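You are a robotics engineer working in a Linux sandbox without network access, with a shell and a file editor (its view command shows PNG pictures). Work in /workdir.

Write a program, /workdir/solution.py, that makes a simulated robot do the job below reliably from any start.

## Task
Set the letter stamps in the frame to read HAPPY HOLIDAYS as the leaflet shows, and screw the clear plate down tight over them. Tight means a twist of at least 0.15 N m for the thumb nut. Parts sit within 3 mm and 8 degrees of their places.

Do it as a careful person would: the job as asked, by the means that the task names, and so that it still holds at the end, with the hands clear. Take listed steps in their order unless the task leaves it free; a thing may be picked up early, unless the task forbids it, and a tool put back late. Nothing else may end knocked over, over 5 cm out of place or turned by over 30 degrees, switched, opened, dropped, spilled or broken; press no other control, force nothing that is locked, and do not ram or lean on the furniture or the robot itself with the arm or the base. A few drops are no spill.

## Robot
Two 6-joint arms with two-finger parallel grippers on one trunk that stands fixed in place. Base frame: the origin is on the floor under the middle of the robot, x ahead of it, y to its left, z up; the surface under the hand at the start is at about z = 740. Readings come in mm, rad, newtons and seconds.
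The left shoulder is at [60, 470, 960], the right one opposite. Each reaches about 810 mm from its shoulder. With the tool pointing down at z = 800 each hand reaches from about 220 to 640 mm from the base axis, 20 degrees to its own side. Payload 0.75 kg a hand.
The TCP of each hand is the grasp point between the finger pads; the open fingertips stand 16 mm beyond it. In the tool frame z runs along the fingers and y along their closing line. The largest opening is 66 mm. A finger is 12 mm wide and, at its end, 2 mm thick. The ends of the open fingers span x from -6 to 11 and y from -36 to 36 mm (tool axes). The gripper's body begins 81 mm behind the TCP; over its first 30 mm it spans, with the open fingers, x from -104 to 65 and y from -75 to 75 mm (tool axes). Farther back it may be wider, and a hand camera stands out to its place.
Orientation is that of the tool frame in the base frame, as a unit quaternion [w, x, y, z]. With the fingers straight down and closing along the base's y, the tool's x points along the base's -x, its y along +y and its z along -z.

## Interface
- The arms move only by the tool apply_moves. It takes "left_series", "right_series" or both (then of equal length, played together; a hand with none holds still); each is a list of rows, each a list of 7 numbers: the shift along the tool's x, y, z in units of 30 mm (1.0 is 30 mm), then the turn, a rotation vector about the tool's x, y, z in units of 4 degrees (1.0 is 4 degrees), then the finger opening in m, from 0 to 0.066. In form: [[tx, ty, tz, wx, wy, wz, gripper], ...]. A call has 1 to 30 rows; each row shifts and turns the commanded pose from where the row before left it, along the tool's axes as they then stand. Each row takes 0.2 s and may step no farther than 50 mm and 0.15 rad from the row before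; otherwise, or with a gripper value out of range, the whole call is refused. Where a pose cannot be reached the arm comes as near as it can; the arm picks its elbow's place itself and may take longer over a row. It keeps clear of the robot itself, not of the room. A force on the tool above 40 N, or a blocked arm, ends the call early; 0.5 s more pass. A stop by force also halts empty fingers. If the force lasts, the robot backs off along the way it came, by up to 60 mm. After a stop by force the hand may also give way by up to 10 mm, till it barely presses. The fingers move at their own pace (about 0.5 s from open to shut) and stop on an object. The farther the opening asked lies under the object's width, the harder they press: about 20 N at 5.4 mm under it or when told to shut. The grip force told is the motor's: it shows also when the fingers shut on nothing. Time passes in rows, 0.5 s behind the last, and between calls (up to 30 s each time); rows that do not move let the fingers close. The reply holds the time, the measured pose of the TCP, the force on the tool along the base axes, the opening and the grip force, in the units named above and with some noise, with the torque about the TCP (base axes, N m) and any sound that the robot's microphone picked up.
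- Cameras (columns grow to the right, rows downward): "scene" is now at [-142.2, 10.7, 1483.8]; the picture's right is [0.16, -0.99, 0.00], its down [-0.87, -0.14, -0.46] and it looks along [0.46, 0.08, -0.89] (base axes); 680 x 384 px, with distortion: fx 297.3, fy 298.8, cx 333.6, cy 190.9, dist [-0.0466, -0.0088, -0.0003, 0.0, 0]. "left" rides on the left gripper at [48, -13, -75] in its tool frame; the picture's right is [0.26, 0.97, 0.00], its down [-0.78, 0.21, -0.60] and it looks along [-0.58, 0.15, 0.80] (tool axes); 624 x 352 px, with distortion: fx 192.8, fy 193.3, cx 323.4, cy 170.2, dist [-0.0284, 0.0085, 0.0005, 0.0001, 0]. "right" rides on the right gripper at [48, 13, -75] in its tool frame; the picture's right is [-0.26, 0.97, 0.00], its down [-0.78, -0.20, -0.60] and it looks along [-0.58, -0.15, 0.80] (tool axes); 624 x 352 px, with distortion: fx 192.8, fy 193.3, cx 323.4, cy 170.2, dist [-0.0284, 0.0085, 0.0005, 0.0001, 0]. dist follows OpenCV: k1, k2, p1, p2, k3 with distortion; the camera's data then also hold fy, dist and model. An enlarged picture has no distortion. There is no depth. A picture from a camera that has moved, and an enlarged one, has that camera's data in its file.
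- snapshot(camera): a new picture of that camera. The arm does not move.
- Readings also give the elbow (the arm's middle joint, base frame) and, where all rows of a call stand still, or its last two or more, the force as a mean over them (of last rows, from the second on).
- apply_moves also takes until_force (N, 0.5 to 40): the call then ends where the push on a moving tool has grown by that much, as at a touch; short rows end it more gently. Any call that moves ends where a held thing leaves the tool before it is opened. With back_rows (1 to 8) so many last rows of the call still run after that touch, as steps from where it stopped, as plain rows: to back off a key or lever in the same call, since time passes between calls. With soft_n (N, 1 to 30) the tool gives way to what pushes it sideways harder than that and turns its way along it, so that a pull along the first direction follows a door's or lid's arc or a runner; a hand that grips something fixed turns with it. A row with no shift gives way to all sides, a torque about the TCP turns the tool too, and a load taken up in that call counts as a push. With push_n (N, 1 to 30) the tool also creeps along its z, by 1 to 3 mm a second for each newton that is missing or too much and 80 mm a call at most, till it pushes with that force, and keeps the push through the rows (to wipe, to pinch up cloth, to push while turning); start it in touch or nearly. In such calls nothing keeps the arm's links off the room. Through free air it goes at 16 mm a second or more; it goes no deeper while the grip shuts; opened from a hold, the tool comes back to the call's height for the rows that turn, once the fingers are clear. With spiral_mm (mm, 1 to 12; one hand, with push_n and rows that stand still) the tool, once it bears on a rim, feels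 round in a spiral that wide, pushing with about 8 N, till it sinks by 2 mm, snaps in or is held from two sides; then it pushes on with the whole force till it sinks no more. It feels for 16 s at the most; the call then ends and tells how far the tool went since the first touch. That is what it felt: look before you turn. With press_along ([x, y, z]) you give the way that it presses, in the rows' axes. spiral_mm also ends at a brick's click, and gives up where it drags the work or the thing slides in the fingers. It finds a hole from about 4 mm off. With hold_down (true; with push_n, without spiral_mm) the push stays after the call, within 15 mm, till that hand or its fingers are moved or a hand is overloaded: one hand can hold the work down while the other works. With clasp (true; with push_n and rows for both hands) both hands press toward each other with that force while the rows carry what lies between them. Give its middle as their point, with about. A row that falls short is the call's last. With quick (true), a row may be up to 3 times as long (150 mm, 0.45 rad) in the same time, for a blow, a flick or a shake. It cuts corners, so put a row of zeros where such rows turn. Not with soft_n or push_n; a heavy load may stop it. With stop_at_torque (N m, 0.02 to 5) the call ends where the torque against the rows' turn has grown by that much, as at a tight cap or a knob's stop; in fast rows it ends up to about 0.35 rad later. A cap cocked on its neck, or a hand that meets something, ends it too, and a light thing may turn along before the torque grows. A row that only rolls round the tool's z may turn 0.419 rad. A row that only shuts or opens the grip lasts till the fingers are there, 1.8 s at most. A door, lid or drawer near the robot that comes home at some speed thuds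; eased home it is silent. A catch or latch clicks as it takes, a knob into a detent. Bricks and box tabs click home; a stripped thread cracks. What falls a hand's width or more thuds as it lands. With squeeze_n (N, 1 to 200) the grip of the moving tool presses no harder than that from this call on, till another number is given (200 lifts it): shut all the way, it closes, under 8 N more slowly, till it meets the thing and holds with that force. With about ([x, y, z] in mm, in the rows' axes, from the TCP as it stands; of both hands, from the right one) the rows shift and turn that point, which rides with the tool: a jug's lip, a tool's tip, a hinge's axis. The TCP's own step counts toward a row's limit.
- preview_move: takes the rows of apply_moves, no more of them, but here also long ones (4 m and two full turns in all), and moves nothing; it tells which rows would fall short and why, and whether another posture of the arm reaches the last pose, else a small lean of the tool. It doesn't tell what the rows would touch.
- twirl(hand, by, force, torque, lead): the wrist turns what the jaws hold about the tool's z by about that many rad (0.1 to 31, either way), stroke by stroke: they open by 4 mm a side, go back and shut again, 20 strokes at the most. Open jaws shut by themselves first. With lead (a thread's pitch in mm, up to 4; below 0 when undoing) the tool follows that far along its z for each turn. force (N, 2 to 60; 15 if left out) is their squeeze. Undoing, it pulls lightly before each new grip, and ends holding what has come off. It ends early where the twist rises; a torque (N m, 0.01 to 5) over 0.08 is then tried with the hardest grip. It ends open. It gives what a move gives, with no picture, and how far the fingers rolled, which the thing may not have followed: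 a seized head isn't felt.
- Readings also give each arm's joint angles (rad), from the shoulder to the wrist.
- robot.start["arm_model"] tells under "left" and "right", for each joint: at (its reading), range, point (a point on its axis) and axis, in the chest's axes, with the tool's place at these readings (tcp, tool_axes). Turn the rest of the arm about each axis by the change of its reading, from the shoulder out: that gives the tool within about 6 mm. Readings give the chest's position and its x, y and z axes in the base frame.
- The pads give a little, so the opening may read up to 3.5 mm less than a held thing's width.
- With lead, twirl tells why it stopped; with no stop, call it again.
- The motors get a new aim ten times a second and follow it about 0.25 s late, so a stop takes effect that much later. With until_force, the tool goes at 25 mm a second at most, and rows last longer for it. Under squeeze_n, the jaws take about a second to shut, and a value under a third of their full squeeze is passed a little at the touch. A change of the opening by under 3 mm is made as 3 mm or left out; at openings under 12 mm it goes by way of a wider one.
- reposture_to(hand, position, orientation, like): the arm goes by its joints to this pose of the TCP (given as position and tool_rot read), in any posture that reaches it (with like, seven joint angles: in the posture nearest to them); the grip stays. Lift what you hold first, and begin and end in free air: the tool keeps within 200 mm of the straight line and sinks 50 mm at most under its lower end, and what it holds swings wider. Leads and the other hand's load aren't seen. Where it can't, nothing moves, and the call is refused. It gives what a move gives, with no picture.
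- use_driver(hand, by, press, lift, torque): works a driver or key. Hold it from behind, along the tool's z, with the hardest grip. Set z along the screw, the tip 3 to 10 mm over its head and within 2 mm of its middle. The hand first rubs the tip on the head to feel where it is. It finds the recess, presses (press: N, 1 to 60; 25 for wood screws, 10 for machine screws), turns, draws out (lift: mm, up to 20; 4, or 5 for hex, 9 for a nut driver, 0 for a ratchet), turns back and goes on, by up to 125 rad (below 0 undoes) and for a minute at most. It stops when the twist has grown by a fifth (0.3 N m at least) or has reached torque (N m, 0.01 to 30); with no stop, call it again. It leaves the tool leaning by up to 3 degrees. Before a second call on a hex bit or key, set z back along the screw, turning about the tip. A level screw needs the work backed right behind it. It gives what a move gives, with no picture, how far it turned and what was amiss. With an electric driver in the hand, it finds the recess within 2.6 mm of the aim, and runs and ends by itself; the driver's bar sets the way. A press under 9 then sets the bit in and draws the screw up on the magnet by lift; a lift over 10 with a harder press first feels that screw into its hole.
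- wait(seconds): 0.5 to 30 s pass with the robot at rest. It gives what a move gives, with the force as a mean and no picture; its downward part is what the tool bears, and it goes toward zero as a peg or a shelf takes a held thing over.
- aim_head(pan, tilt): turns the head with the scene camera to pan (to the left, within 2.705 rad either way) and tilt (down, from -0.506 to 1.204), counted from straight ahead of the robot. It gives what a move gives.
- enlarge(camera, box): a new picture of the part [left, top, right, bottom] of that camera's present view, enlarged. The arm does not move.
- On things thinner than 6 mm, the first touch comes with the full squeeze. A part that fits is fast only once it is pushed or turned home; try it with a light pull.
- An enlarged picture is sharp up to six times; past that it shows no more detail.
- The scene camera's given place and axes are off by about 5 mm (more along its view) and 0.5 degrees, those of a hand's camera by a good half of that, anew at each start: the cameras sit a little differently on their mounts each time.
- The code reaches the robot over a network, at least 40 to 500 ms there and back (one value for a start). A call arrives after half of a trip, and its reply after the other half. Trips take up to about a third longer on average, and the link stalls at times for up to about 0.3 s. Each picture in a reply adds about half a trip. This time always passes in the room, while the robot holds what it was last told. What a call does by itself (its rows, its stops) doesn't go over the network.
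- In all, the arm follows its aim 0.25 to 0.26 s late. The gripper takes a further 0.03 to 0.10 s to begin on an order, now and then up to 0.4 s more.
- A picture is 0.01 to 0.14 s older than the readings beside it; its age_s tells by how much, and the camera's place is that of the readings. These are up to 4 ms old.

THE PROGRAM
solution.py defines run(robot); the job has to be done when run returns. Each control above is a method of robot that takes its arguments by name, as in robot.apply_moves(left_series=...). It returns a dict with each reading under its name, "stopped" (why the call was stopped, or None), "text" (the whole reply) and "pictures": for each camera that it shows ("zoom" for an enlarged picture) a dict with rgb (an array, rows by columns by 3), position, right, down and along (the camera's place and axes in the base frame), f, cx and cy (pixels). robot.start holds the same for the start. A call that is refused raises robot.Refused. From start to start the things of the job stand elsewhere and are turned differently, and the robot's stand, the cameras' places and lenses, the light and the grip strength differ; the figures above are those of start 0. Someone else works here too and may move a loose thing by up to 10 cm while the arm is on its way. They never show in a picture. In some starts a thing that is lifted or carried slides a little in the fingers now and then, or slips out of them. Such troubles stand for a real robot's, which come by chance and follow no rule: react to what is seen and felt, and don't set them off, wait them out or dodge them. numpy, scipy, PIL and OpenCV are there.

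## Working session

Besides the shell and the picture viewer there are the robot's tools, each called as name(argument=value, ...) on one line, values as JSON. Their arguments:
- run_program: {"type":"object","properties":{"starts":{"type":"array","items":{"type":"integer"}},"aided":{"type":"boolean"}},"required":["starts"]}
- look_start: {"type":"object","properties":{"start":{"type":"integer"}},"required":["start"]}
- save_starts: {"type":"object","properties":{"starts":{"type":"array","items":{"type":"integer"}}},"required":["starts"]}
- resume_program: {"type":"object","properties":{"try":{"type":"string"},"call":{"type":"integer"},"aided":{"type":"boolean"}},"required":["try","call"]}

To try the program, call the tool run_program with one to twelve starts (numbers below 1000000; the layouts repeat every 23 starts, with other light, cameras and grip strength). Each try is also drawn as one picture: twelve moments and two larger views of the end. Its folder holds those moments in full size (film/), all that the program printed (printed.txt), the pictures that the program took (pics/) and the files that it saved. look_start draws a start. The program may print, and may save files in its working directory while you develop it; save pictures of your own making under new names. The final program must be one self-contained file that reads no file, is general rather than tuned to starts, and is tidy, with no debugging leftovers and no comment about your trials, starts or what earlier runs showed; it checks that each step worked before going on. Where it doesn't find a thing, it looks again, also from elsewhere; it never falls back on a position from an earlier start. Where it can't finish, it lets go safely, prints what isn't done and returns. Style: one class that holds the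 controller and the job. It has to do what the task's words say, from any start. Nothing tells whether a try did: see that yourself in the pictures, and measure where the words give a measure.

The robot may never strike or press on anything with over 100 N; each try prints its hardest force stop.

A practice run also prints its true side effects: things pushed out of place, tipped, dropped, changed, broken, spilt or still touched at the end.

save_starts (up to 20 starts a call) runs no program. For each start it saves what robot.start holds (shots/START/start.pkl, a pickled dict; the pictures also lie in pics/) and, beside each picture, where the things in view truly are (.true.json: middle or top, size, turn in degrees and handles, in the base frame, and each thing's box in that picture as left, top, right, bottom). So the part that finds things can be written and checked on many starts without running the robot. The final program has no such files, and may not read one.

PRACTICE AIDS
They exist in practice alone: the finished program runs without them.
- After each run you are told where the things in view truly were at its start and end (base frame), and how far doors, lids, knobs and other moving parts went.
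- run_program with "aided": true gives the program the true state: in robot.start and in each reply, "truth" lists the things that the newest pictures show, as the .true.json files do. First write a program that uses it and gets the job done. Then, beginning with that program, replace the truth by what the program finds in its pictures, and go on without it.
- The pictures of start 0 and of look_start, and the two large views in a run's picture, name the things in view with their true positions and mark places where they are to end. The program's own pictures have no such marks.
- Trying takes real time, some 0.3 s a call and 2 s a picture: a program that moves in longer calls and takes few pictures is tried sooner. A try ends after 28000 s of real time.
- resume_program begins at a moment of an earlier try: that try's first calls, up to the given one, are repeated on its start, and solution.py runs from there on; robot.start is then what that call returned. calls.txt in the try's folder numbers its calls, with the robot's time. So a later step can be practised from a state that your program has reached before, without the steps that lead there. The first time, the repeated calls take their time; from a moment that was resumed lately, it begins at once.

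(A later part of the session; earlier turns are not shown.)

```bash
cd /workdir && cat dev/src/60_handle.py dev/src/70_job.py
```

```text
    # ---------------------------------------------------------------- handling

    def reach_to(self, arm, pose, across):
        self.glide(arm, pose)
        self.settle(arm, pose, across)

    def rise(self, arm, height=HOVER):
        self.glide(arm, shift(z=height) @ self.tool(arm), free=False)

    def grip(self, arm, pose, width, least):
        """Come straight down to a pose from above it, and shut the fingers on something between these widths."""
        arm.gap = width + 10
        self.reach_to(arm, shift(z=HOVER - 10) @ pose, 1.5)
        self.glide(arm, pose, 5.0)
        self.check(apart(self.tool(arm), shift(z=-2.5) @ pose)[0] < 8.5, "the fingers are held up")
        self.settle(arm, pose, 0.9)
        self.check(least - 4 < self.set_gap(arm, 0.0) < width + 3, "the fingers have missed it")

    def let_go(self, arm):
        arm.held = None
        if arm.gap == 0:
            self.set_gap(arm, min(self.gap(arm) + 11, 66))
        self.rise(arm)

    def approach(self, thing, step):
        """Bring a hand over the planned grasp on a resting part, or without one to a view of it. Returns the arm."""
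        arm = step.arm if step else self.nearer_arm(thing.pose[1, 3])
        poses = [shift(z=HOVER) @ step.pose] if step else self.viewpoints(arm, thing.pose[:3, 3], 1)
        self.check(len(poses), "it is out of reach")
        self.free_hands()
        arm.gap = 56.0
        self.travel(arm, poses[0])
        return arm

    def look_at(self, view, thing, radius):
        """Measure a resting part in a hand's view; it is lost if it is not there."""
        thing.misses = 0 if self.inspect(view, thing, radius) else thing.misses + 1
        if thing.misses:
            self.lose(thing)
        self.check(not thing.misses, "it is not where it was")

    def look_at_grip(self, arm):
        return self.inspect_grip(self.hand_view(arm, apply(arm.held.pose, arm.held.model.corners), 8), arm)

    def pick(self, thing, goals):
        """Look at a resting part from close by, and lift it by the grasp that suits its way to a goal."""
        step = self.plan(thing, goals)
        for looks in range(4):
            arm, before = self.approach(thing, step), thing.pose
            self.look_at(self.hand_view(arm, apply(thing.pose, thing.model.corners), 14), thing, 14)
            distance, angle = apart(before, thing.pose)
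            if looks and distance < 5 and angle < 8 * DEG:
                step.pose = thing.pose @ inv(before) @ step.pose
            else:
                step = self.plan(thing, goals)
            self.check(step, "no grasp leads to its place")
            if step.arm is arm and apart(self.tool(arm), step.pose)[1] < 22 * DEG:
                self.grip(arm, step.pose, step.width, thing.model.width)
                arm.held, arm.grip, thing.seat = thing, inv(self.tool(arm)) @ thing.pose, None
                self.rise(arm)
                return self.check(self.look_at_grip(arm), "it is not to be seen in the fingers")
        self.check(False, "no grasp holds good")

    def put_down(self, arm, pose):
        """Set the held part on the table."""
        self.look_at_grip(arm)
        self.reach_to(arm, shift(z=5) @ pose @ inv(arm.grip), 1.2)
        self.glide(arm, shift(z=-2) @ pose @ inv(arm.grip), 2.5, free=False)
        thing = arm.held
        thing.pose = shift(*(thing.pose - pose)[:2, 3]) @ pose
        self.let_go(arm)

    def free_hands(self):
        """Put what the hands hold on a free patch of table, just as it hangs and best away from the frame."""
        for arm in self.arms:
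            if arm.held:
                rest = shift(*-arm.held.pose[:3, 3]) @ arm.held.pose
                rest[2, 3] = -apply(rest, arm.held.model.corners)[:, 2].min()
                poses = self.stops(arm.held, [rest], np.vstack([STOP_PLACES, ASIDE_PLACES]), room=25)
                costs = self.strain(arm, poses @ inv(arm.grip), self.ground(arm.held), self.gap(arm), np.pi / 2)
                costs += 10 * (norm(poses[:, :2, 3] - WORK_PLACE, axis=1) < 250)
                self.travel(arm, shift(z=HOVER) @ poses[costs.argmin()] @ inv(arm.grip))
                self.put_down(arm, poses[costs.argmin()])

    def carry(self, thing, goals, height):
        """Bring a part over one of its goals, setting it down for a new grasp as needed. Returns the arm and that goal."""
        for _ in range(5):
            if not self.holder(thing):
                self.pick(thing, goals)
            step = self.plan(thing, goals)
            if not step:
                self.free_hands()
                continue
            self.travel(step.arm, shift(z=height if step.final else HOVER) @ step.pose @ inv(step.arm.grip))
            if step.final:
                return step.arm, step.pose
            self.put_down(step.arm, step.pose)
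        self.check(False, "no grasp leads to its place")

    def loose_parts(self):
        return [part for part in self.parts if part.seat is None and part.pose is not None]

    def aside_poses(self, part, keep_clear=()):
        return self.stops(part, part.model.rests[:1], ASIDE_PLACES, keep_clear, 45)

    def set_aside(self, part, keep_clear=()):
        self.put_down(*self.carry(part, self.aside_poses(part, keep_clear), HOVER))

    def choose(self, parts, goals):
        """The loose one of these parts that is easiest to bring to a goal. Its neighbours are moved if need be."""
        loose = [part for part in parts if part.seat is None]
        self.check(loose, "there is none left")
        for part in loose:
            if self.holder(part):
                return part
        for _ in range(4):
            steps = [self.plan(part, goals) for part in loose]
            if any(steps):
                return loose[np.argmin([step.cost if step else np.inf for step in steps])]
            spot = loose[0].pose[:3, 3]
            near = [part for part in self.loose_parts() if part is not loose[0]
                    and norm(part.pose[:3, 3] - spot) < 70 + part.model.radius and self.plan(part, self.aside_poses(part, spot))]
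            if not near:
                break
            self.set_aside(min(near, key=lambda part: norm(part.pose[:3, 3] - spot) - part.model.radius), spot)
        return loose[0]

    # ---------------------------------------------------------------- bringing the frame near

    def draw_frame(self, post, path):
        """Take the frame by a post and draw it along a path, as far as one grasp lasts."""
        ways, leans = np.reshape(np.meshgrid(np.arange(0, 360, 15) * DEG, np.arange(-20, 41, 10) * DEG), (2, -1))
        grasps, ground = shift(post, 0, 7.5) @ turn("z", ways) @ self.pinch(leans, 3.5), self.ground(self.frame)
        costs = np.array([self.strain(arm, path[:, None] @ grasps, ground, 20) for arm in self.arms])
        costs = np.maximum.accumulate(costs, 1)
        pull = np.diff(apply(path[[0, -1]], [post, 0, 0])[:, 0], axis=0)[0]
        sideways = abs((path[len(path) // 2] @ grasps)[:, :3, 0] @ pull / norm(pull))
        i, k = np.unravel_index((np.minimum(costs, 20).mean(1) + 2 * sideways).argmin(), costs[:, 0].shape)
        arm, grasp, path = self.arms[i], grasps[k], path[np.isfinite(costs[i, :, k])]
        self.check(len(path) > 1, "no hand reaches the post")
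        arm.gap = 56.0
        self.travel(arm, shift(z=HOVER + 15) @ path[0] @ grasp)
        self.look_at_post(arm, post, 12)
        path = self.frame.pose @ inv(path[0]) @ path
        self.grip(arm, path[0] @ grasp, 16, 16)
        fine = np.array([a @ from_vector(to_vector(inv(a) @ b) * share) for a, b in zip(path, path[1:]) for share in (0.5, 1)])
        self.lose(self.frame)
        self.drive(arm, self.solve(arm, fine @ grasp), free=False)
        self.adopt(self.frame, Bag(pose=self.tool(arm) @ inv(grasp), votes=0))
        self.let_go(arm)
        self.look_at_post(arm, post, 20)

    def look_at_post(self, arm, post, radius):
        self.inspect_frame(self.hand_view(arm, apply(self.frame.pose, oblong(130, 90, 0, post / 2)), radius), post, radius)

    def haul_frame(self, near_enough):
        """Bring the frame to its work place, or as near as it will go, first setting aside the parts in its way."""
        area = np.reshape(np.meshgrid(np.linspace(-115, 115, 24), np.linspace(-45, 45, 10), [0]), (3, -1)).T
        for _ in range(20):
            off = self.off_work_place(self.frame.pose)
            stages = self.plan_haul() if off > near_enough else []
            if not stages or self.off_work_place(stages[-1][1][-1]) > off - 5:
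                return
            self.free_hands()
            swept = apply(np.vstack([path for _, path in stages]), area).reshape(-1, 3)
            in_way = next((part for part in self.loose_parts() if norm(swept[:, :2] - part.pose[:2, 3], axis=1).min() < 25
                           and self.plan(part, self.aside_poses(part, swept))), None)
            if in_way:
                self.set_aside(in_way, swept)
            else:
                self.draw_frame(*stages[0])

    # ---------------------------------------------------------------- setting parts in the frame

    @staticmethod
    def seats(model, places):
        spins = turn("z", np.arange(0, 2 * np.pi - 0.01, model.period))
        return (shift(*np.transpose(places))[:, None] @ spins).reshape(-1, 4, 4)

    def seated_at(self, place):
        return next((part for part in self.parts if part.seat is not None and norm(part.seat[:3, 3] - place) < 1), None)

    def look_at_seat(self, arm, thing, seat, radius):
        """Measure the frame around a seat in it, and the part in the fingers if there is one. Returns the view."""
        corners = thing.model.corners
        view = self.hand_view(arm, np.vstack([apply(thing.pose, corners), apply(self.frame.pose @ seat, corners)]), 28)
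        if arm.held:
            self.check(self.inspect_grip(view, arm), "it is not to be seen in the fingers")
        self.inspect_frame(view, seat[0, 3], radius)
        return view

    def line_up(self, arm, seat, height):
        """Hold the part so far above its seat, lined up by eye. Returns the tool's pose with the part seated.

        The aim lies a little toward the shoulder, as the hand strays outward going down; it wanders while the part sticks.
        """
        aim = turn("z", arm.joints[0]) @ (shift(-0.5) @ turn("z", 2.4 * self.sticks) @ [0.7 * (self.sticks % 5) ** 0.5, 0, 0, 1])
        for radius, across in ((8, 1.2), (3, 0.6)):
            self.look_at_seat(arm, arm.held, seat, radius)
            choices = shift(*aim[:3]) @ self.frame.pose @ self.seats(arm.held.model, [seat[:3, 3]]) @ inv(arm.grip)
            distances, angles = apart(self.tool(arm), shift(z=height) @ choices)
            seated = choices[angles.argmin()]
            self.check(angles.min() < 16 * DEG and self.within(self.solve(arm, seated), 0.04), "it has turned in the fingers")
            if distances[angles.argmin()] > 3:
                self.glide(arm, shift(z=height) @ seated, 5.0)
            self.settle(arm, shift(z=height) @ seated, across, 0.6 * across / arm.held.model.radius)
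            self.check(apart(self.tool(arm), shift(z=height) @ seated)[0] < 6, "it is held up")
        return seated

    def confirm_seat(self, arm, part):
        """Look at a part on the frame, and count it as set if it sits in one of its seats."""
        self.look_at(self.look_at_seat(arm, part, inv(self.frame.pose) @ part.pose, 7), part, 6)
        seats = self.seats(part.model, part.model.places)
        off = to_vector(inv(self.frame.pose @ seats) @ part.pose)
        off = np.c_[norm(off[:, :2], axis=1), abs(off[:, 2]), norm(off[:, 3:5], axis=1), abs(off[:, 5])]
        part.seat = next(iter(seats[(off < part.model.play).all(1)]), None)

    def clear_frame(self):
        """Look at each loose part that lies on the frame, and take it off unless it sits in its seat."""
        for part in self.loose_parts():
            if not self.holder(part) and (abs((inv(self.frame.pose) @ part.pose)[:2, 3]) < [120, 50]).all():
                self.confirm_seat(self.approach(part, self.plan(part, self.aside_poses(part))), part)
                if part.seat is None:
                    self.set_aside(part)

    def set_part(self, parts, place):
        """Set one of these parts at a place in the frame, unless one sits there."""
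        self.clear_frame()
        if self.seated_at(place):
            return
        if self.plate.seat is None:
            self.haul_frame(70)
        model = parts[0].model
        goals = self.frame.pose @ self.seats(model, [place])
        part = self.choose(parts, goals)
        arm, goal = self.carry(part, goals, model.descent[0] + 17)
        seated = self.line_up(arm, inv(self.frame.pose) @ goal, model.descent[0])
        self.sticks += 1
        for height in model.descent[1:]:
            self.glide(arm, shift(z=height) @ seated, 2.5, free=False)
            self.check(self.tool(arm)[2, 3] - seated[2, 3] < height + 6.3, "it does not go down")
        self.sticks = 0
        self.let_go(arm)
        self.confirm_seat(arm, part)
        self.check(self.seated_at(place), "it does not sit right")

    # ---------------------------------------------------------------- screwing the nuts down

    def over_nut(self, arm, nut, roll, aside=0.0):
        """The tool on a nut's flats from straight above, with the wrist rolled about so far."""
        flats = np.array([way for way, _ in nut.model.sides])
        poses = shift(*nut.pose[:3, 3]) @ turn("z", heading(nut.pose)) @ flats @ self.pinch(0, 4, aside)
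        return poses[abs(self.solve(arm, poses)[:, 5] - roll).argmin()]

    def take_nut(self, arm, nut, roll, aside=0.0):
        """Look at a nut on its stud, note where the frame has crept to with it, and shut the fingers on it."""
        self.look_at(self.hand_view(arm, apply(nut.pose, nut.model.corners), 14), nut, 8)
        seen = nut.pose
        self.adopt(self.frame, Bag(pose=shift(*(seen - self.frame.pose @ nut.seat)[:2, 3]) @ self.frame.pose, votes=0))
        nut.pose = seen
        pose = self.over_nut(arm, nut, roll, aside)
        distance, angle = apart(self.tool(arm), pose)
        if distance > 3 or angle > 3 * DEG:
            self.glide(arm, pose, 6.0)
        self.settle(arm, pose, 0.9, 2 * DEG)
        self.check(abs(self.set_gap(arm, 0.0) - nut.model.width) < 3.5, "the fingers have missed it")

    def run_down(self, arm, nut):
        """Turn a nut stroke by stroke till it bears on the plate, or will go no farther."""
        stroke, snug = 10 * nut.model.period, False
        for _ in range(14):
            self.take_nut(arm, nut, -stroke / 2)
            left, was_snug = nut.pose[2, 3] - NUT_HOME, snug
            if left > 5:
                self.glide(arm, shift(z=-1.5) @ self.tool(arm), free=False)
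            snug = self.roll(arm, stroke, 0.3 if left > 2 and not was_snug else 0.07, stop_at_torque=0.1)
            self.set_gap(arm, nut.model.width + 13)
            if snug:
                self.anchor(arm)
            if snug and (left < 2.5 or was_snug):
                return
            self.roll(arm, -stroke / 2 - arm.joints[5], 0.4)
        self.check(False, "the nut does not run down")

    def tighten(self, arm, nut):
        """Take a nut in the middle of the pads and wind up the twist on it in small steps. Returns the most that it bore."""
        self.take_nut(arm, nut, min(arm.joints[5], 2.0), 3.2)
        most = 0.0
        for _ in range(20):
            stopped = self.roll(arm, 0.012, 0.1)
            most = max(most, self.twist(arm))
            if stopped or most > 1.5 * TIGHT or self.twist(arm) < most - 0.13:
                break
        self.set_gap(arm, nut.model.width + 13)
        self.anchor(arm)
        return most

    def screw_on(self, place):
        """Set a nut on a stud and screw it down tight."""
        self.set_part(self.nuts, place)
        nut = self.seated_at(place)
        strains = [self.strain(arm, self.over_nut(arm, nut, 0)[None], self.ground(nut), nut.model.width)[0] for arm in self.arms]
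        arm = self.arms[np.argmin(strains)] if np.isfinite(min(strains)) else self.nearer_arm(nut.pose[1, 3])
        arm.gap = nut.model.width + 13
        self.travel(arm, shift(z=HOVER) @ self.over_nut(arm, nut, -5 * nut.model.period))
        self.run_down(arm, nut)
        twists = []
        while len(twists) < 4 and max(twists, default=0) < 1.3 * TIGHT:
            twists.append(self.tighten(arm, nut))
        self.check(max(twists) >= TIGHT, "the nut does not get tight")
        self.rise(arm)
        self.confirm_seat(arm, nut)
        self.check(nut.seat is not None and nut.pose[2, 3] < NUT_HOME + 3, "the nut is not down")
        self.twists[place] = max(twists)

    # ---------------------------------------------------------------- the job

    def find_lost(self):
        """Look for what is missing, with the head camera and then from elsewhere with the hands."""
        for _ in range(3):
            lost = [thing for thing in [self.frame] + self.parts if thing.pose is None]
            if not lost:
                return
            self.survey()
            for part in self.parts:
                if part.pose is None:
                    self.seek(part)
        raise LookupError(f"the {lost[0].model.name} is not to be found")

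    def recover(self, afresh):
        """Get the hands clear after a step has gone wrong. To start afresh, they also put down what they hold."""
        for arm in self.arms:
            if not arm.parked and self.tool(arm)[2, 3] < TABLE + 100:
                self.rise(arm, 20) if arm.held else self.let_go(arm)
        if afresh:
            self.free_hands()

    def attempt(self, step, *arguments):
        """Do a step, and try again where it goes wrong, unless the arms keep running into something."""
        for tries in range(14):
            try:
                if tries:
                    self.recover(afresh=tries % 4 == 0)
                if step != self.prepare:
                    self.find_lost()
                return step(*arguments)
            except (RuntimeError, self.robot.Refused) as error:
                trouble = error
            if self.bumps > 3:
                break
        raise trouble

    def withdraw(self):
        """Put down what is held and take both hands away, as far as that can be done."""
        for step, argument in [(self.recover, True), (self.recover, True), *((self.park, arm) for arm in self.arms)]:
            with suppress(RuntimeError, self.robot.Refused):
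                step(argument)

    def do_job(self):
        """The stamps in the leaflet's order, a look that all still sit, then the plate and both nuts."""
        stamps = [([stamp for stamp in self.stamps if stamp.model.name[-1] == letter], (x, y, 7)) for letter, x, y in POCKETS]
        plate, studs = ([self.plate], self.plate.model.places[0]), self.nuts[0].model.places
        try:
            self.attempt(self.prepare)
            self.attempt(self.haul_frame, 12)
            for stamp in stamps:
                self.attempt(self.set_part, *stamp)
            self.attempt(self.survey)
            for part in [*stamps, plate]:
                self.attempt(self.set_part, *part)
            for stud in studs:
                self.attempt(self.screw_on, stud)
            print("Done. Twist on the nuts:", ", ".join(f"{twist:.2f} N m" for twist in self.twists.values()))
        except (RuntimeError, LookupError, self.robot.Refused) as trouble:
            undone = [parts[0].model.name for parts, place in [*stamps, plate] if not self.seated_at(place)]
            undone += ["thumb nut" for stud in studs if stud not in self.twists]
            print(f"Stopped, as {trouble}. Not done: {', '.join(undone)}.")
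        finally:
            self.withdraw()


def run(robot):
    StampSetter(robot).do_job()
```

```bash
cd /workdir && cat dev/src/40_survey.py
```

```text
    # ---------------------------------------------------------------- finding the things

    def around(self, view, point, radius, but=None):
        """The known things that may hide something at this point from the view, and the hand that took it."""
        eye, found = view.pose[:3, 3], []
        for thing in self.things:
            if thing is not but and thing.pose is not None:
                share = np.clip((thing.pose[:3, 3] - point) @ (eye - point) / norm(eye - point) ** 2, 0, 1)
                if norm(point + share * (eye - point) - thing.pose[:3, 3]) < radius + thing.model.radius:
                    found.append(thing)
        return found + view.fingers

    def floor(self, point, sunk=False):
        """The height that a thing rests at here; a sunk one hangs by its head in a hole of the rack or the frame."""
        for fixture in (self.frame, self.rack, self.tray):
            if fixture.pose is not None:
                local = apply(inv(fixture.pose), [point[0], point[1], fixture.pose[2, 3]])[0]
                if (abs(local[:2]) < fixture.model.solids[0].points[:, :2].max(0)).all():
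                    return fixture.pose[2, 3] - (16 if sunk and fixture is not self.tray else 0)
        return TABLE

    def find_fixture(self, view, thing):
        """Look for the frame, the rack, the tray or the leaflet all over the overview."""
        middle, radius, headings = (480, 0), 420, np.arange(0, thing.model.period, 3 * DEG)
        if thing is self.leaflet:
            middle, radius, headings = (700, 0), 250, np.arange(-130, -50, 2) * DEG
        elif any(part.seat is not None for part in self.parts) and thing is self.frame:
            headings = heading(thing.last) + np.arange(-81, 82, 3) * DEG
        guesses = shift(*middle, TABLE) @ turn("z", headings) @ thing.model.rests[0]
        sighting = self.match(view, thing.model, guesses, radius, [], FLAT, coarse=2)
        if sighting.score > 0.35:
            self.adopt(thing, sighting)

    def colour_spots(self, view, thing):
        """Pixels where a patch of a part's colour stands out that no known thing accounts for, the clearest first."""
        size = view.f / (view.pose[2, 3] - TABLE) * 2.5
        small = cv2.resize(view.rgb, None, fx=1 / size, fy=1 / size, interpolation=cv2.INTER_AREA)
        alike = self.likeness(view, small, thing.model.colour).astype(np.float32)
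        spots = cv2.GaussianBlur(alike, (0, 0), 2.5)
        if thing is not self.plate:
            spots -= 0.7 * cv2.GaussianBlur(alike, (0, 0), 8)
        rows, columns = np.nonzero((spots >= cv2.dilate(spots, np.ones((7, 7)))) & (spots > 0.1))
        pixels = []
        for pixel in (np.c_[columns, rows][np.argsort(-spots[rows, columns])] + 0.5) * size - 0.5:
            point = self.cast(view, pixel, TABLE + 20)
            ends = np.array([self.cast(view, pixel, self.floor(point) + 5), view.pose[:3, 3]])
            others = [(apply(inv(other.pose), ends), other.model.solids[0]) for other in self.around(view, point, 15, thing)]
            if (STAND_FRONT < point[0] < TABLE_END and abs(point[1]) < TABLE_SIDE
                    and not any(self.screened(ends[:1], ends[1], body, 0)[0] for ends, body in others)):
                pixels.append(pixel)
        return pixels

    def find_part(self, view, thing):
        """Look for a stamp, a nut or the plate all over the overview, upright first."""
        model, best, spots = thing.model, Bag(score=0.0), self.colour_spots(view, thing)[:8]
        headings = np.arange(0, model.period, min(10 * DEG, 5 / model.radius))
        for rests in (model.rests[:1], model.rests[1:]):
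            for pixel in spots:
                point = self.cast(view, pixel, TABLE + 20)
                others = self.around(view, point, model.radius, thing)
                for rest in rests:
                    sunk = model.glyph is not None and rest is model.rests[0]
                    floor = self.floor(point, sunk) + (12 if thing is self.plate and self.floor(point) > TABLE else 0)
                    x, y, _ = self.cast(view, pixel, floor + rest[2, 3])
                    turns = headings if abs(rest[2, 2]) > 0.5 else np.arange(0, 2 * np.pi, 10 * DEG)
                    sighting = self.match(view, model, shift(x, y, floor) @ turn("z", turns) @ rest,
                                          6 + model.radius / 3, others, LEVEL)
                    if sighting.score > best.score:
                        best = sighting
                if best.score > 0.65:
                    break
            if best.score > 0.55:
                break
        if best.score > 0.33:
            self.adopt(thing, best)

    def seek(self, thing):
        """Look for a lost part with the hands' cameras, from where it was last seen outward."""
        start = WORK_PLACE if thing.last is None else thing.last[:2, 3]
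        for x, y in [start, *SEEK_PLACES[np.argsort(norm(SEEK_PLACES - start, axis=1))]]:
            arm = self.nearer_arm(y)
            for pose in self.viewpoints(arm, (x, y, TABLE), 2):
                self.travel(arm, pose)
                wide = self.hand_view(arm, oblong(260, 260, TABLE, x, y), 0)
                for pixel in self.colour_spots(wide, thing)[:2]:
                    point = self.cast(wide, pixel, self.floor(self.cast(wide, pixel, TABLE + 20)) + 20)
                    thing.pose = shift(*point)
                    if self.inspect(self.hand_view(arm, point[None], thing.model.radius + 20), thing, 12, 0.5):
                        return
                    thing.pose = None

    def nearer_arm(self, y):
        return self.arms[int(y < 0)]

    def adopt(self, thing, sighting):
        """Take over a sighting, turned to the quarter in which the letter has read best so far."""
        same = thing.pose is not None and apart(thing.pose, sighting.pose)[1] < 30 * DEG
        thing.votes = thing.votes * same + sighting.votes
        quarter = int(np.argmax(thing.votes + [0.03, 0, 0, 0]))
        thing.pose, thing.votes = sighting.pose @ turn("z", quarter * np.pi / 2), np.roll(thing.votes, -quarter)
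        if thing is self.frame:
            for part in self.parts:
                if part.seat is not None:
                    part.pose = thing.pose @ part.seat

    def survey(self):
        """Check with the head camera that all things are where they were, and find those that are not."""
        view = self.overview()
        for thing in self.fixtures:
            if thing.pose is None or not self.confirm(view, thing):
                self.lose(thing)
                self.find_fixture(view, thing)
        for part in self.parts:
            covered = part.seat is not None and self.plate.seat is not None
            if part.pose is not None and not covered and not self.holder(part) and not self.confirm(view, part):
                self.lose(part)
        for part in sorted(self.parts, key=lambda part: part.model.name in ("stamp I", "stamp Y", "thumb nut")):
            if part.pose is None and part.misses < 2:
                self.find_part(view, part)

    def confirm(self, view, thing):
        others = self.around(view, thing.pose[:3, 3], thing.model.radius + 8, thing)
        sighting = self.match(view, thing.model, thing.pose[None], 8, others, FLAT)
        return sighting.score > 0.35 and apart(sighting.pose, thing.pose)[0] < 7

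    def level(self, thing):
        """The pose of a fixture, set flat on the table."""
        return shift(*thing.pose[:2, 3], TABLE) @ turn("z", heading(thing.pose)) @ thing.model.rests[0]

    @staticmethod
    def tumbles(model, limit):
        """All spins of a part about its axis, with that axis tipped every way by up to the limit."""
        step = min(15 * DEG, 7 / model.radius)
        tilts, ways = np.transpose([(tilt, way) for tilt in np.linspace(0, limit, round(limit / step / 1.3) + 1)
                                    for way in np.linspace(0, 2 * np.pi, int(4.8 * np.sin(tilt) / step) + 2)[1:]])
        tips = turn("z", ways) @ turn("x", tilts) @ turn("z", -ways)
        return (tips[:, None] @ turn("z", np.arange(0, model.period, step))).reshape(-1, 4, 4)

    def measure(self, view, thing, trials, others, least, enough=0.55, model=None):
        """Match a thing from ever wider trials of guesses, radius and slack. True if it is found."""
        best = Bag(score=0.0)
        for guesses, radius, slack in trials:
            sighting = self.match(view, model or thing.model, guesses, radius, others, slack)
            if sighting.score > best.score + 0.13:
                best = sighting
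            if best.score > enough:
                break
        if best.score > least:
            self.adopt(thing, best)
        return best.score > least

    def inspect(self, view, thing, radius, least=0.4):
        """Measure a resting part in a hand's view. False if it is not near where it was thought to be."""
        model, middle = thing.model, shift(*thing.pose[:3, 3])
        spins = turn("z", np.arange(-4, 5) * min(5 * DEG, 3 / model.radius))
        trials = [(middle @ spins @ inv(middle) @ thing.pose, radius, RESTING),
                  *((thing.pose @ self.tumbles(model, limit * DEG), radius + 4, FREE)
                    for limit in ((0, 14) if thing is self.plate else (20, 180)))]
        others = self.around(view, middle[:3, 3], model.radius + radius, thing)
        found = self.measure(view, thing, trials, others, least)
        if found and model.ends and thing.seat is None:
            self.check_ends(view, thing, others)
        return found

    def check_ends(self, view, nut, others):
        """A nut's outline is the same either way up: tell from the end that faces the camera which way it lies."""
        eye = apply(inv(nut.pose), view.pose[:3, 3])[0]
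        plain = nut.pose @ turn("x", np.pi * (eye[2] < 0))
        turned = Bag(model=Bag(solids=nut.model.solids[:1], halo=-0.1), pose=plain @ turn("x", np.pi))
        _, hole = self.fit(view, nut.model.ends[0], plain, others, FREE / 15)
        _, collar = self.fit(view, nut.model.ends[1], turned.pose, others + [turned], FREE / 15)
        if abs(eye[2]) > 0.4 * norm(eye) and max(hole, collar) > 0.4:
            nut.pose = turned.pose if collar > hole - 0.26 else plain

    def inspect_frame(self, view, near, radius):
        """Measure the frame, with the stamps that are set in it, in a hand's view of a point along it."""
        spins = turn("z", np.linspace(-1, 1, 2 * int(radius / 4) + 1) * radius / 2 * DEG)
        guesses = self.level(self.frame) @ shift(near) @ spins @ shift(-near)
        model = self.frame_model([stamp.seat[:2, 3] for stamp in self.stamps if stamp.seat is not None])
        others = [other for other in self.around(view, self.frame.pose[:3, 3], 130, self.frame)
                  if other.model.glyph is None or other.seat is None]
        slack = np.sqrt(FLAT * LEVEL)
        trials = [(guesses, radius, slack), (self.level(self.frame)[None], 0, slack), (guesses, radius + 8, slack)]
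        if not self.measure(view, self.frame, trials, others, 0.4, 0.75, model):
            self.lose(self.frame)
        self.check(self.frame.pose is not None, "the frame is not where it was")

    def inspect_grip(self, view, arm):
        """Measure in a hand's view how the held part sits in its fingers. False if it is not to be seen."""
        thing, pads = arm.held, shift(3, 0, 13)
        swings = turn("y", np.arange(-45, 46, 1.5 if thing is self.plate else 5) * DEG)
        trials = [(thing.pose[None], 3, FREE), (self.tool(arm) @ pads @ swings @ inv(pads) @ arm.grip, 8, FREE),
                  (thing.pose @ self.tumbles(thing.model, 0 if thing is self.plate else 40 * DEG), 8, FREE)]
        seen = self.measure(view, thing, trials, view.fingers, 0.35)
        arm.grip = inv(self.tool(arm)) @ thing.pose
        return seen

    # ---------------------------------------------------------------- calibration

    def calibrate_mount(self, arm):
        """Find where a hand's camera truly sits and what cast it has, from its picture of the fingers over the table."""
        arm.gap, arm.cast = 66.0, None
        self.travel(arm, shift(340, 230 * arm.side, 1000) @ turn("y", np.pi))
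        view = self.hand_view(arm, apply(self.tool(arm), oblong(20, 80, 5)), 12)
        fingers = view.fingers[0]
        slack = np.array([5, 5, 5, 0.002, 0.002, 0.002])
        depths = shift(*np.outer(view.pose[:3, 2], [-5, -2.5, 0, 2.5, 5]))
        sighting = self.match(view, fingers.model, depths @ fingers.pose, 8, [], slack)
        self.check(sighting.score > 0.3, f"the {arm.name} hand's camera does not see its fingers")
        arm.mount, arm.cast = inv(sighting.pose) @ view.pose, view.white[:2]

    def viewpoints(self, arm, point, count):
        """Well spread tool poses from which a hand's camera has a point on the table in view."""
        yaw, lean, aside, distance = np.reshape(np.meshgrid(
            np.arange(-180, 180, 20) * DEG, np.array([-20, 0, 20, 35]) * DEG, np.array([15, 30]) * DEG, [210, 300]), (4, -1))
        poses = (shift(*point) @ turn("z", yaw) @ turn("y", np.pi - lean)
                 @ shift(distance * np.sin(aside) - 48, 0, 75 - distance * np.cos(aside)))
        joints = self.solve(arm, poses)
        room = self.headroom(self.ground().wide, poses, self.hand_points(66))
        usable = self.within(joints, -0.15) & (room > 50) & (poses[:, 2, 3] > TABLE + 110)
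        poses, joints, lean = poses[usable], joints[usable] * [3, 2, 1, 1, 1, 1], lean[usable]
        chosen = list(np.argsort(abs(joints[:, 5]) + abs(lean))[:1])
        while len(chosen) < min(count, len(poses)):
            chosen.append(norm(joints[:, None] - joints[chosen], axis=2).min(1).argmax())
        return poses[sorted(chosen, key=lambda i: joints[i, 5])]

    def calibrate_arms(self):
        """Find each joint's offset, and where the fixtures truly stand, from many looks at them."""
        fixtures, looks = [self.frame, self.rack, self.tray], []
        for i, arm in enumerate(self.arms):
            for k, thing in enumerate(fixtures):
                if thing.pose is None or (k > 0 and thing.pose[1, 3] * arm.side < 0):
                    continue
                for pose in self.viewpoints(arm, thing.pose[:3, 3], 2 if k else 5):
                    self.travel(arm, pose)
                    view = self.hand_view(arm, apply(thing.pose, thing.model.corners), 25)
                    guesses = self.level(thing) @ turn("z", np.arange(-8, 9, 2) * DEG)
                    sighting = self.match(view, thing.model, guesses, 45, view.fingers, FREE * 3)
                    if sighting.score > 0.4:
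                        pose, _ = self.fit(view, thing.model, sighting.pose, view.fingers, FREE * 3)
                        looks.append((i, k, arm.joints, inv(self.tool(arm)) @ pose))
            self.check(sum(look[0] == i for look in looks) > 3, f"the {arm.name} hand's camera does not see the frame")
        guesses = np.array([np.eye(4) if thing.pose is None else self.level(thing) for thing in fixtures])

        def unpack(x):
            skews = [shift(z=15) @ from_vector(v * np.repeat([0.7, 0.005], 3)) @ shift(z=-15) for v in x[12:24].reshape(2, 6)]
            places = shift(12 * x[24:27], 12 * x[27:30], x[30:33] * [0.3, 1, 1]) @ guesses @ turn("z", x[33:] * DEG)
            return x[:12].reshape(2, 6) * JOINT_ERROR, skews, places

        def misses(x):
            offsets, skews, places = unpack(x)
            errors = [to_vector(inv(places[k]) @ self.forward(self.arms[i], joints + offsets[i]) @ skews[i] @ seen)
                      / np.repeat([0.8, 0.003], 3) / (2 if k else 1) for i, k, joints, seen in looks]
            return np.r_[np.ravel(errors), x]

        offsets, skews, places = unpack(least_squares(misses, np.zeros(36), loss="soft_l1").x)
        for arm, offset, skew in zip(self.arms, offsets, skews):
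            arm.offsets, arm.mount = offset, skew @ arm.mount
        self.calibrate_head([(fixtures[k], places[k]) for k in {look[1] for look in looks}])

    def calibrate_head(self, places):
        """Correct the head camera's pose so that it sees things where the hands have found them, and set them there."""
        seen = np.vstack([apply(inv(self.head) @ thing.pose, oblong(200, 100, 0)) for thing, _ in places])
        found = np.vstack([apply(inv(self.head) @ place, oblong(200, 100, 0)) for _, place in places])
        slack = np.array([6, 6, 9, 0.01, 0.01, 0.01])

        def misses(x):
            moved = apply(inv(from_vector(x * slack)), found)
            return np.r_[(moved[:, :2] / moved[:, 2:] * seen[:, 2:] - seen[:, :2]).ravel() / 1.5, x]

        self.head_error = self.head @ from_vector(least_squares(misses, np.zeros(6)).x * slack) @ inv(self.head)
        for thing, place in places:
            thing.pose = place

    def prepare(self):
        """Calibrate the cameras and the arms, and find all things."""
        self.robot.aim_head(pan=0.0, tilt=0.9)
        self.head = self.camera_pose(self.robot.snapshot(camera="scene")["pictures"]["scene"])
        self.head_error = np.eye(4)
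        for thing in self.things:
            vars(thing).update(vars(self.make_thing(thing.model)))
        for arm in self.arms:
            self.anchor(arm)
        for arm in self.arms:
            self.calibrate_mount(arm)
        view = self.overview()
        for thing in self.fixtures:
            self.find_fixture(view, thing)
        self.check(self.frame.pose is not None, "the frame is not to be seen")
        self.calibrate_arms()
        places = [(thing, thing.pose) for thing in self.fixtures[:3] if thing.pose is not None]
        self.lose(self.leaflet)
        self.survey()
        self.check(all(thing.pose is None or apart(thing.pose, place)[0] < 12 for thing, place in places),
                   "things were moved meanwhile")
```

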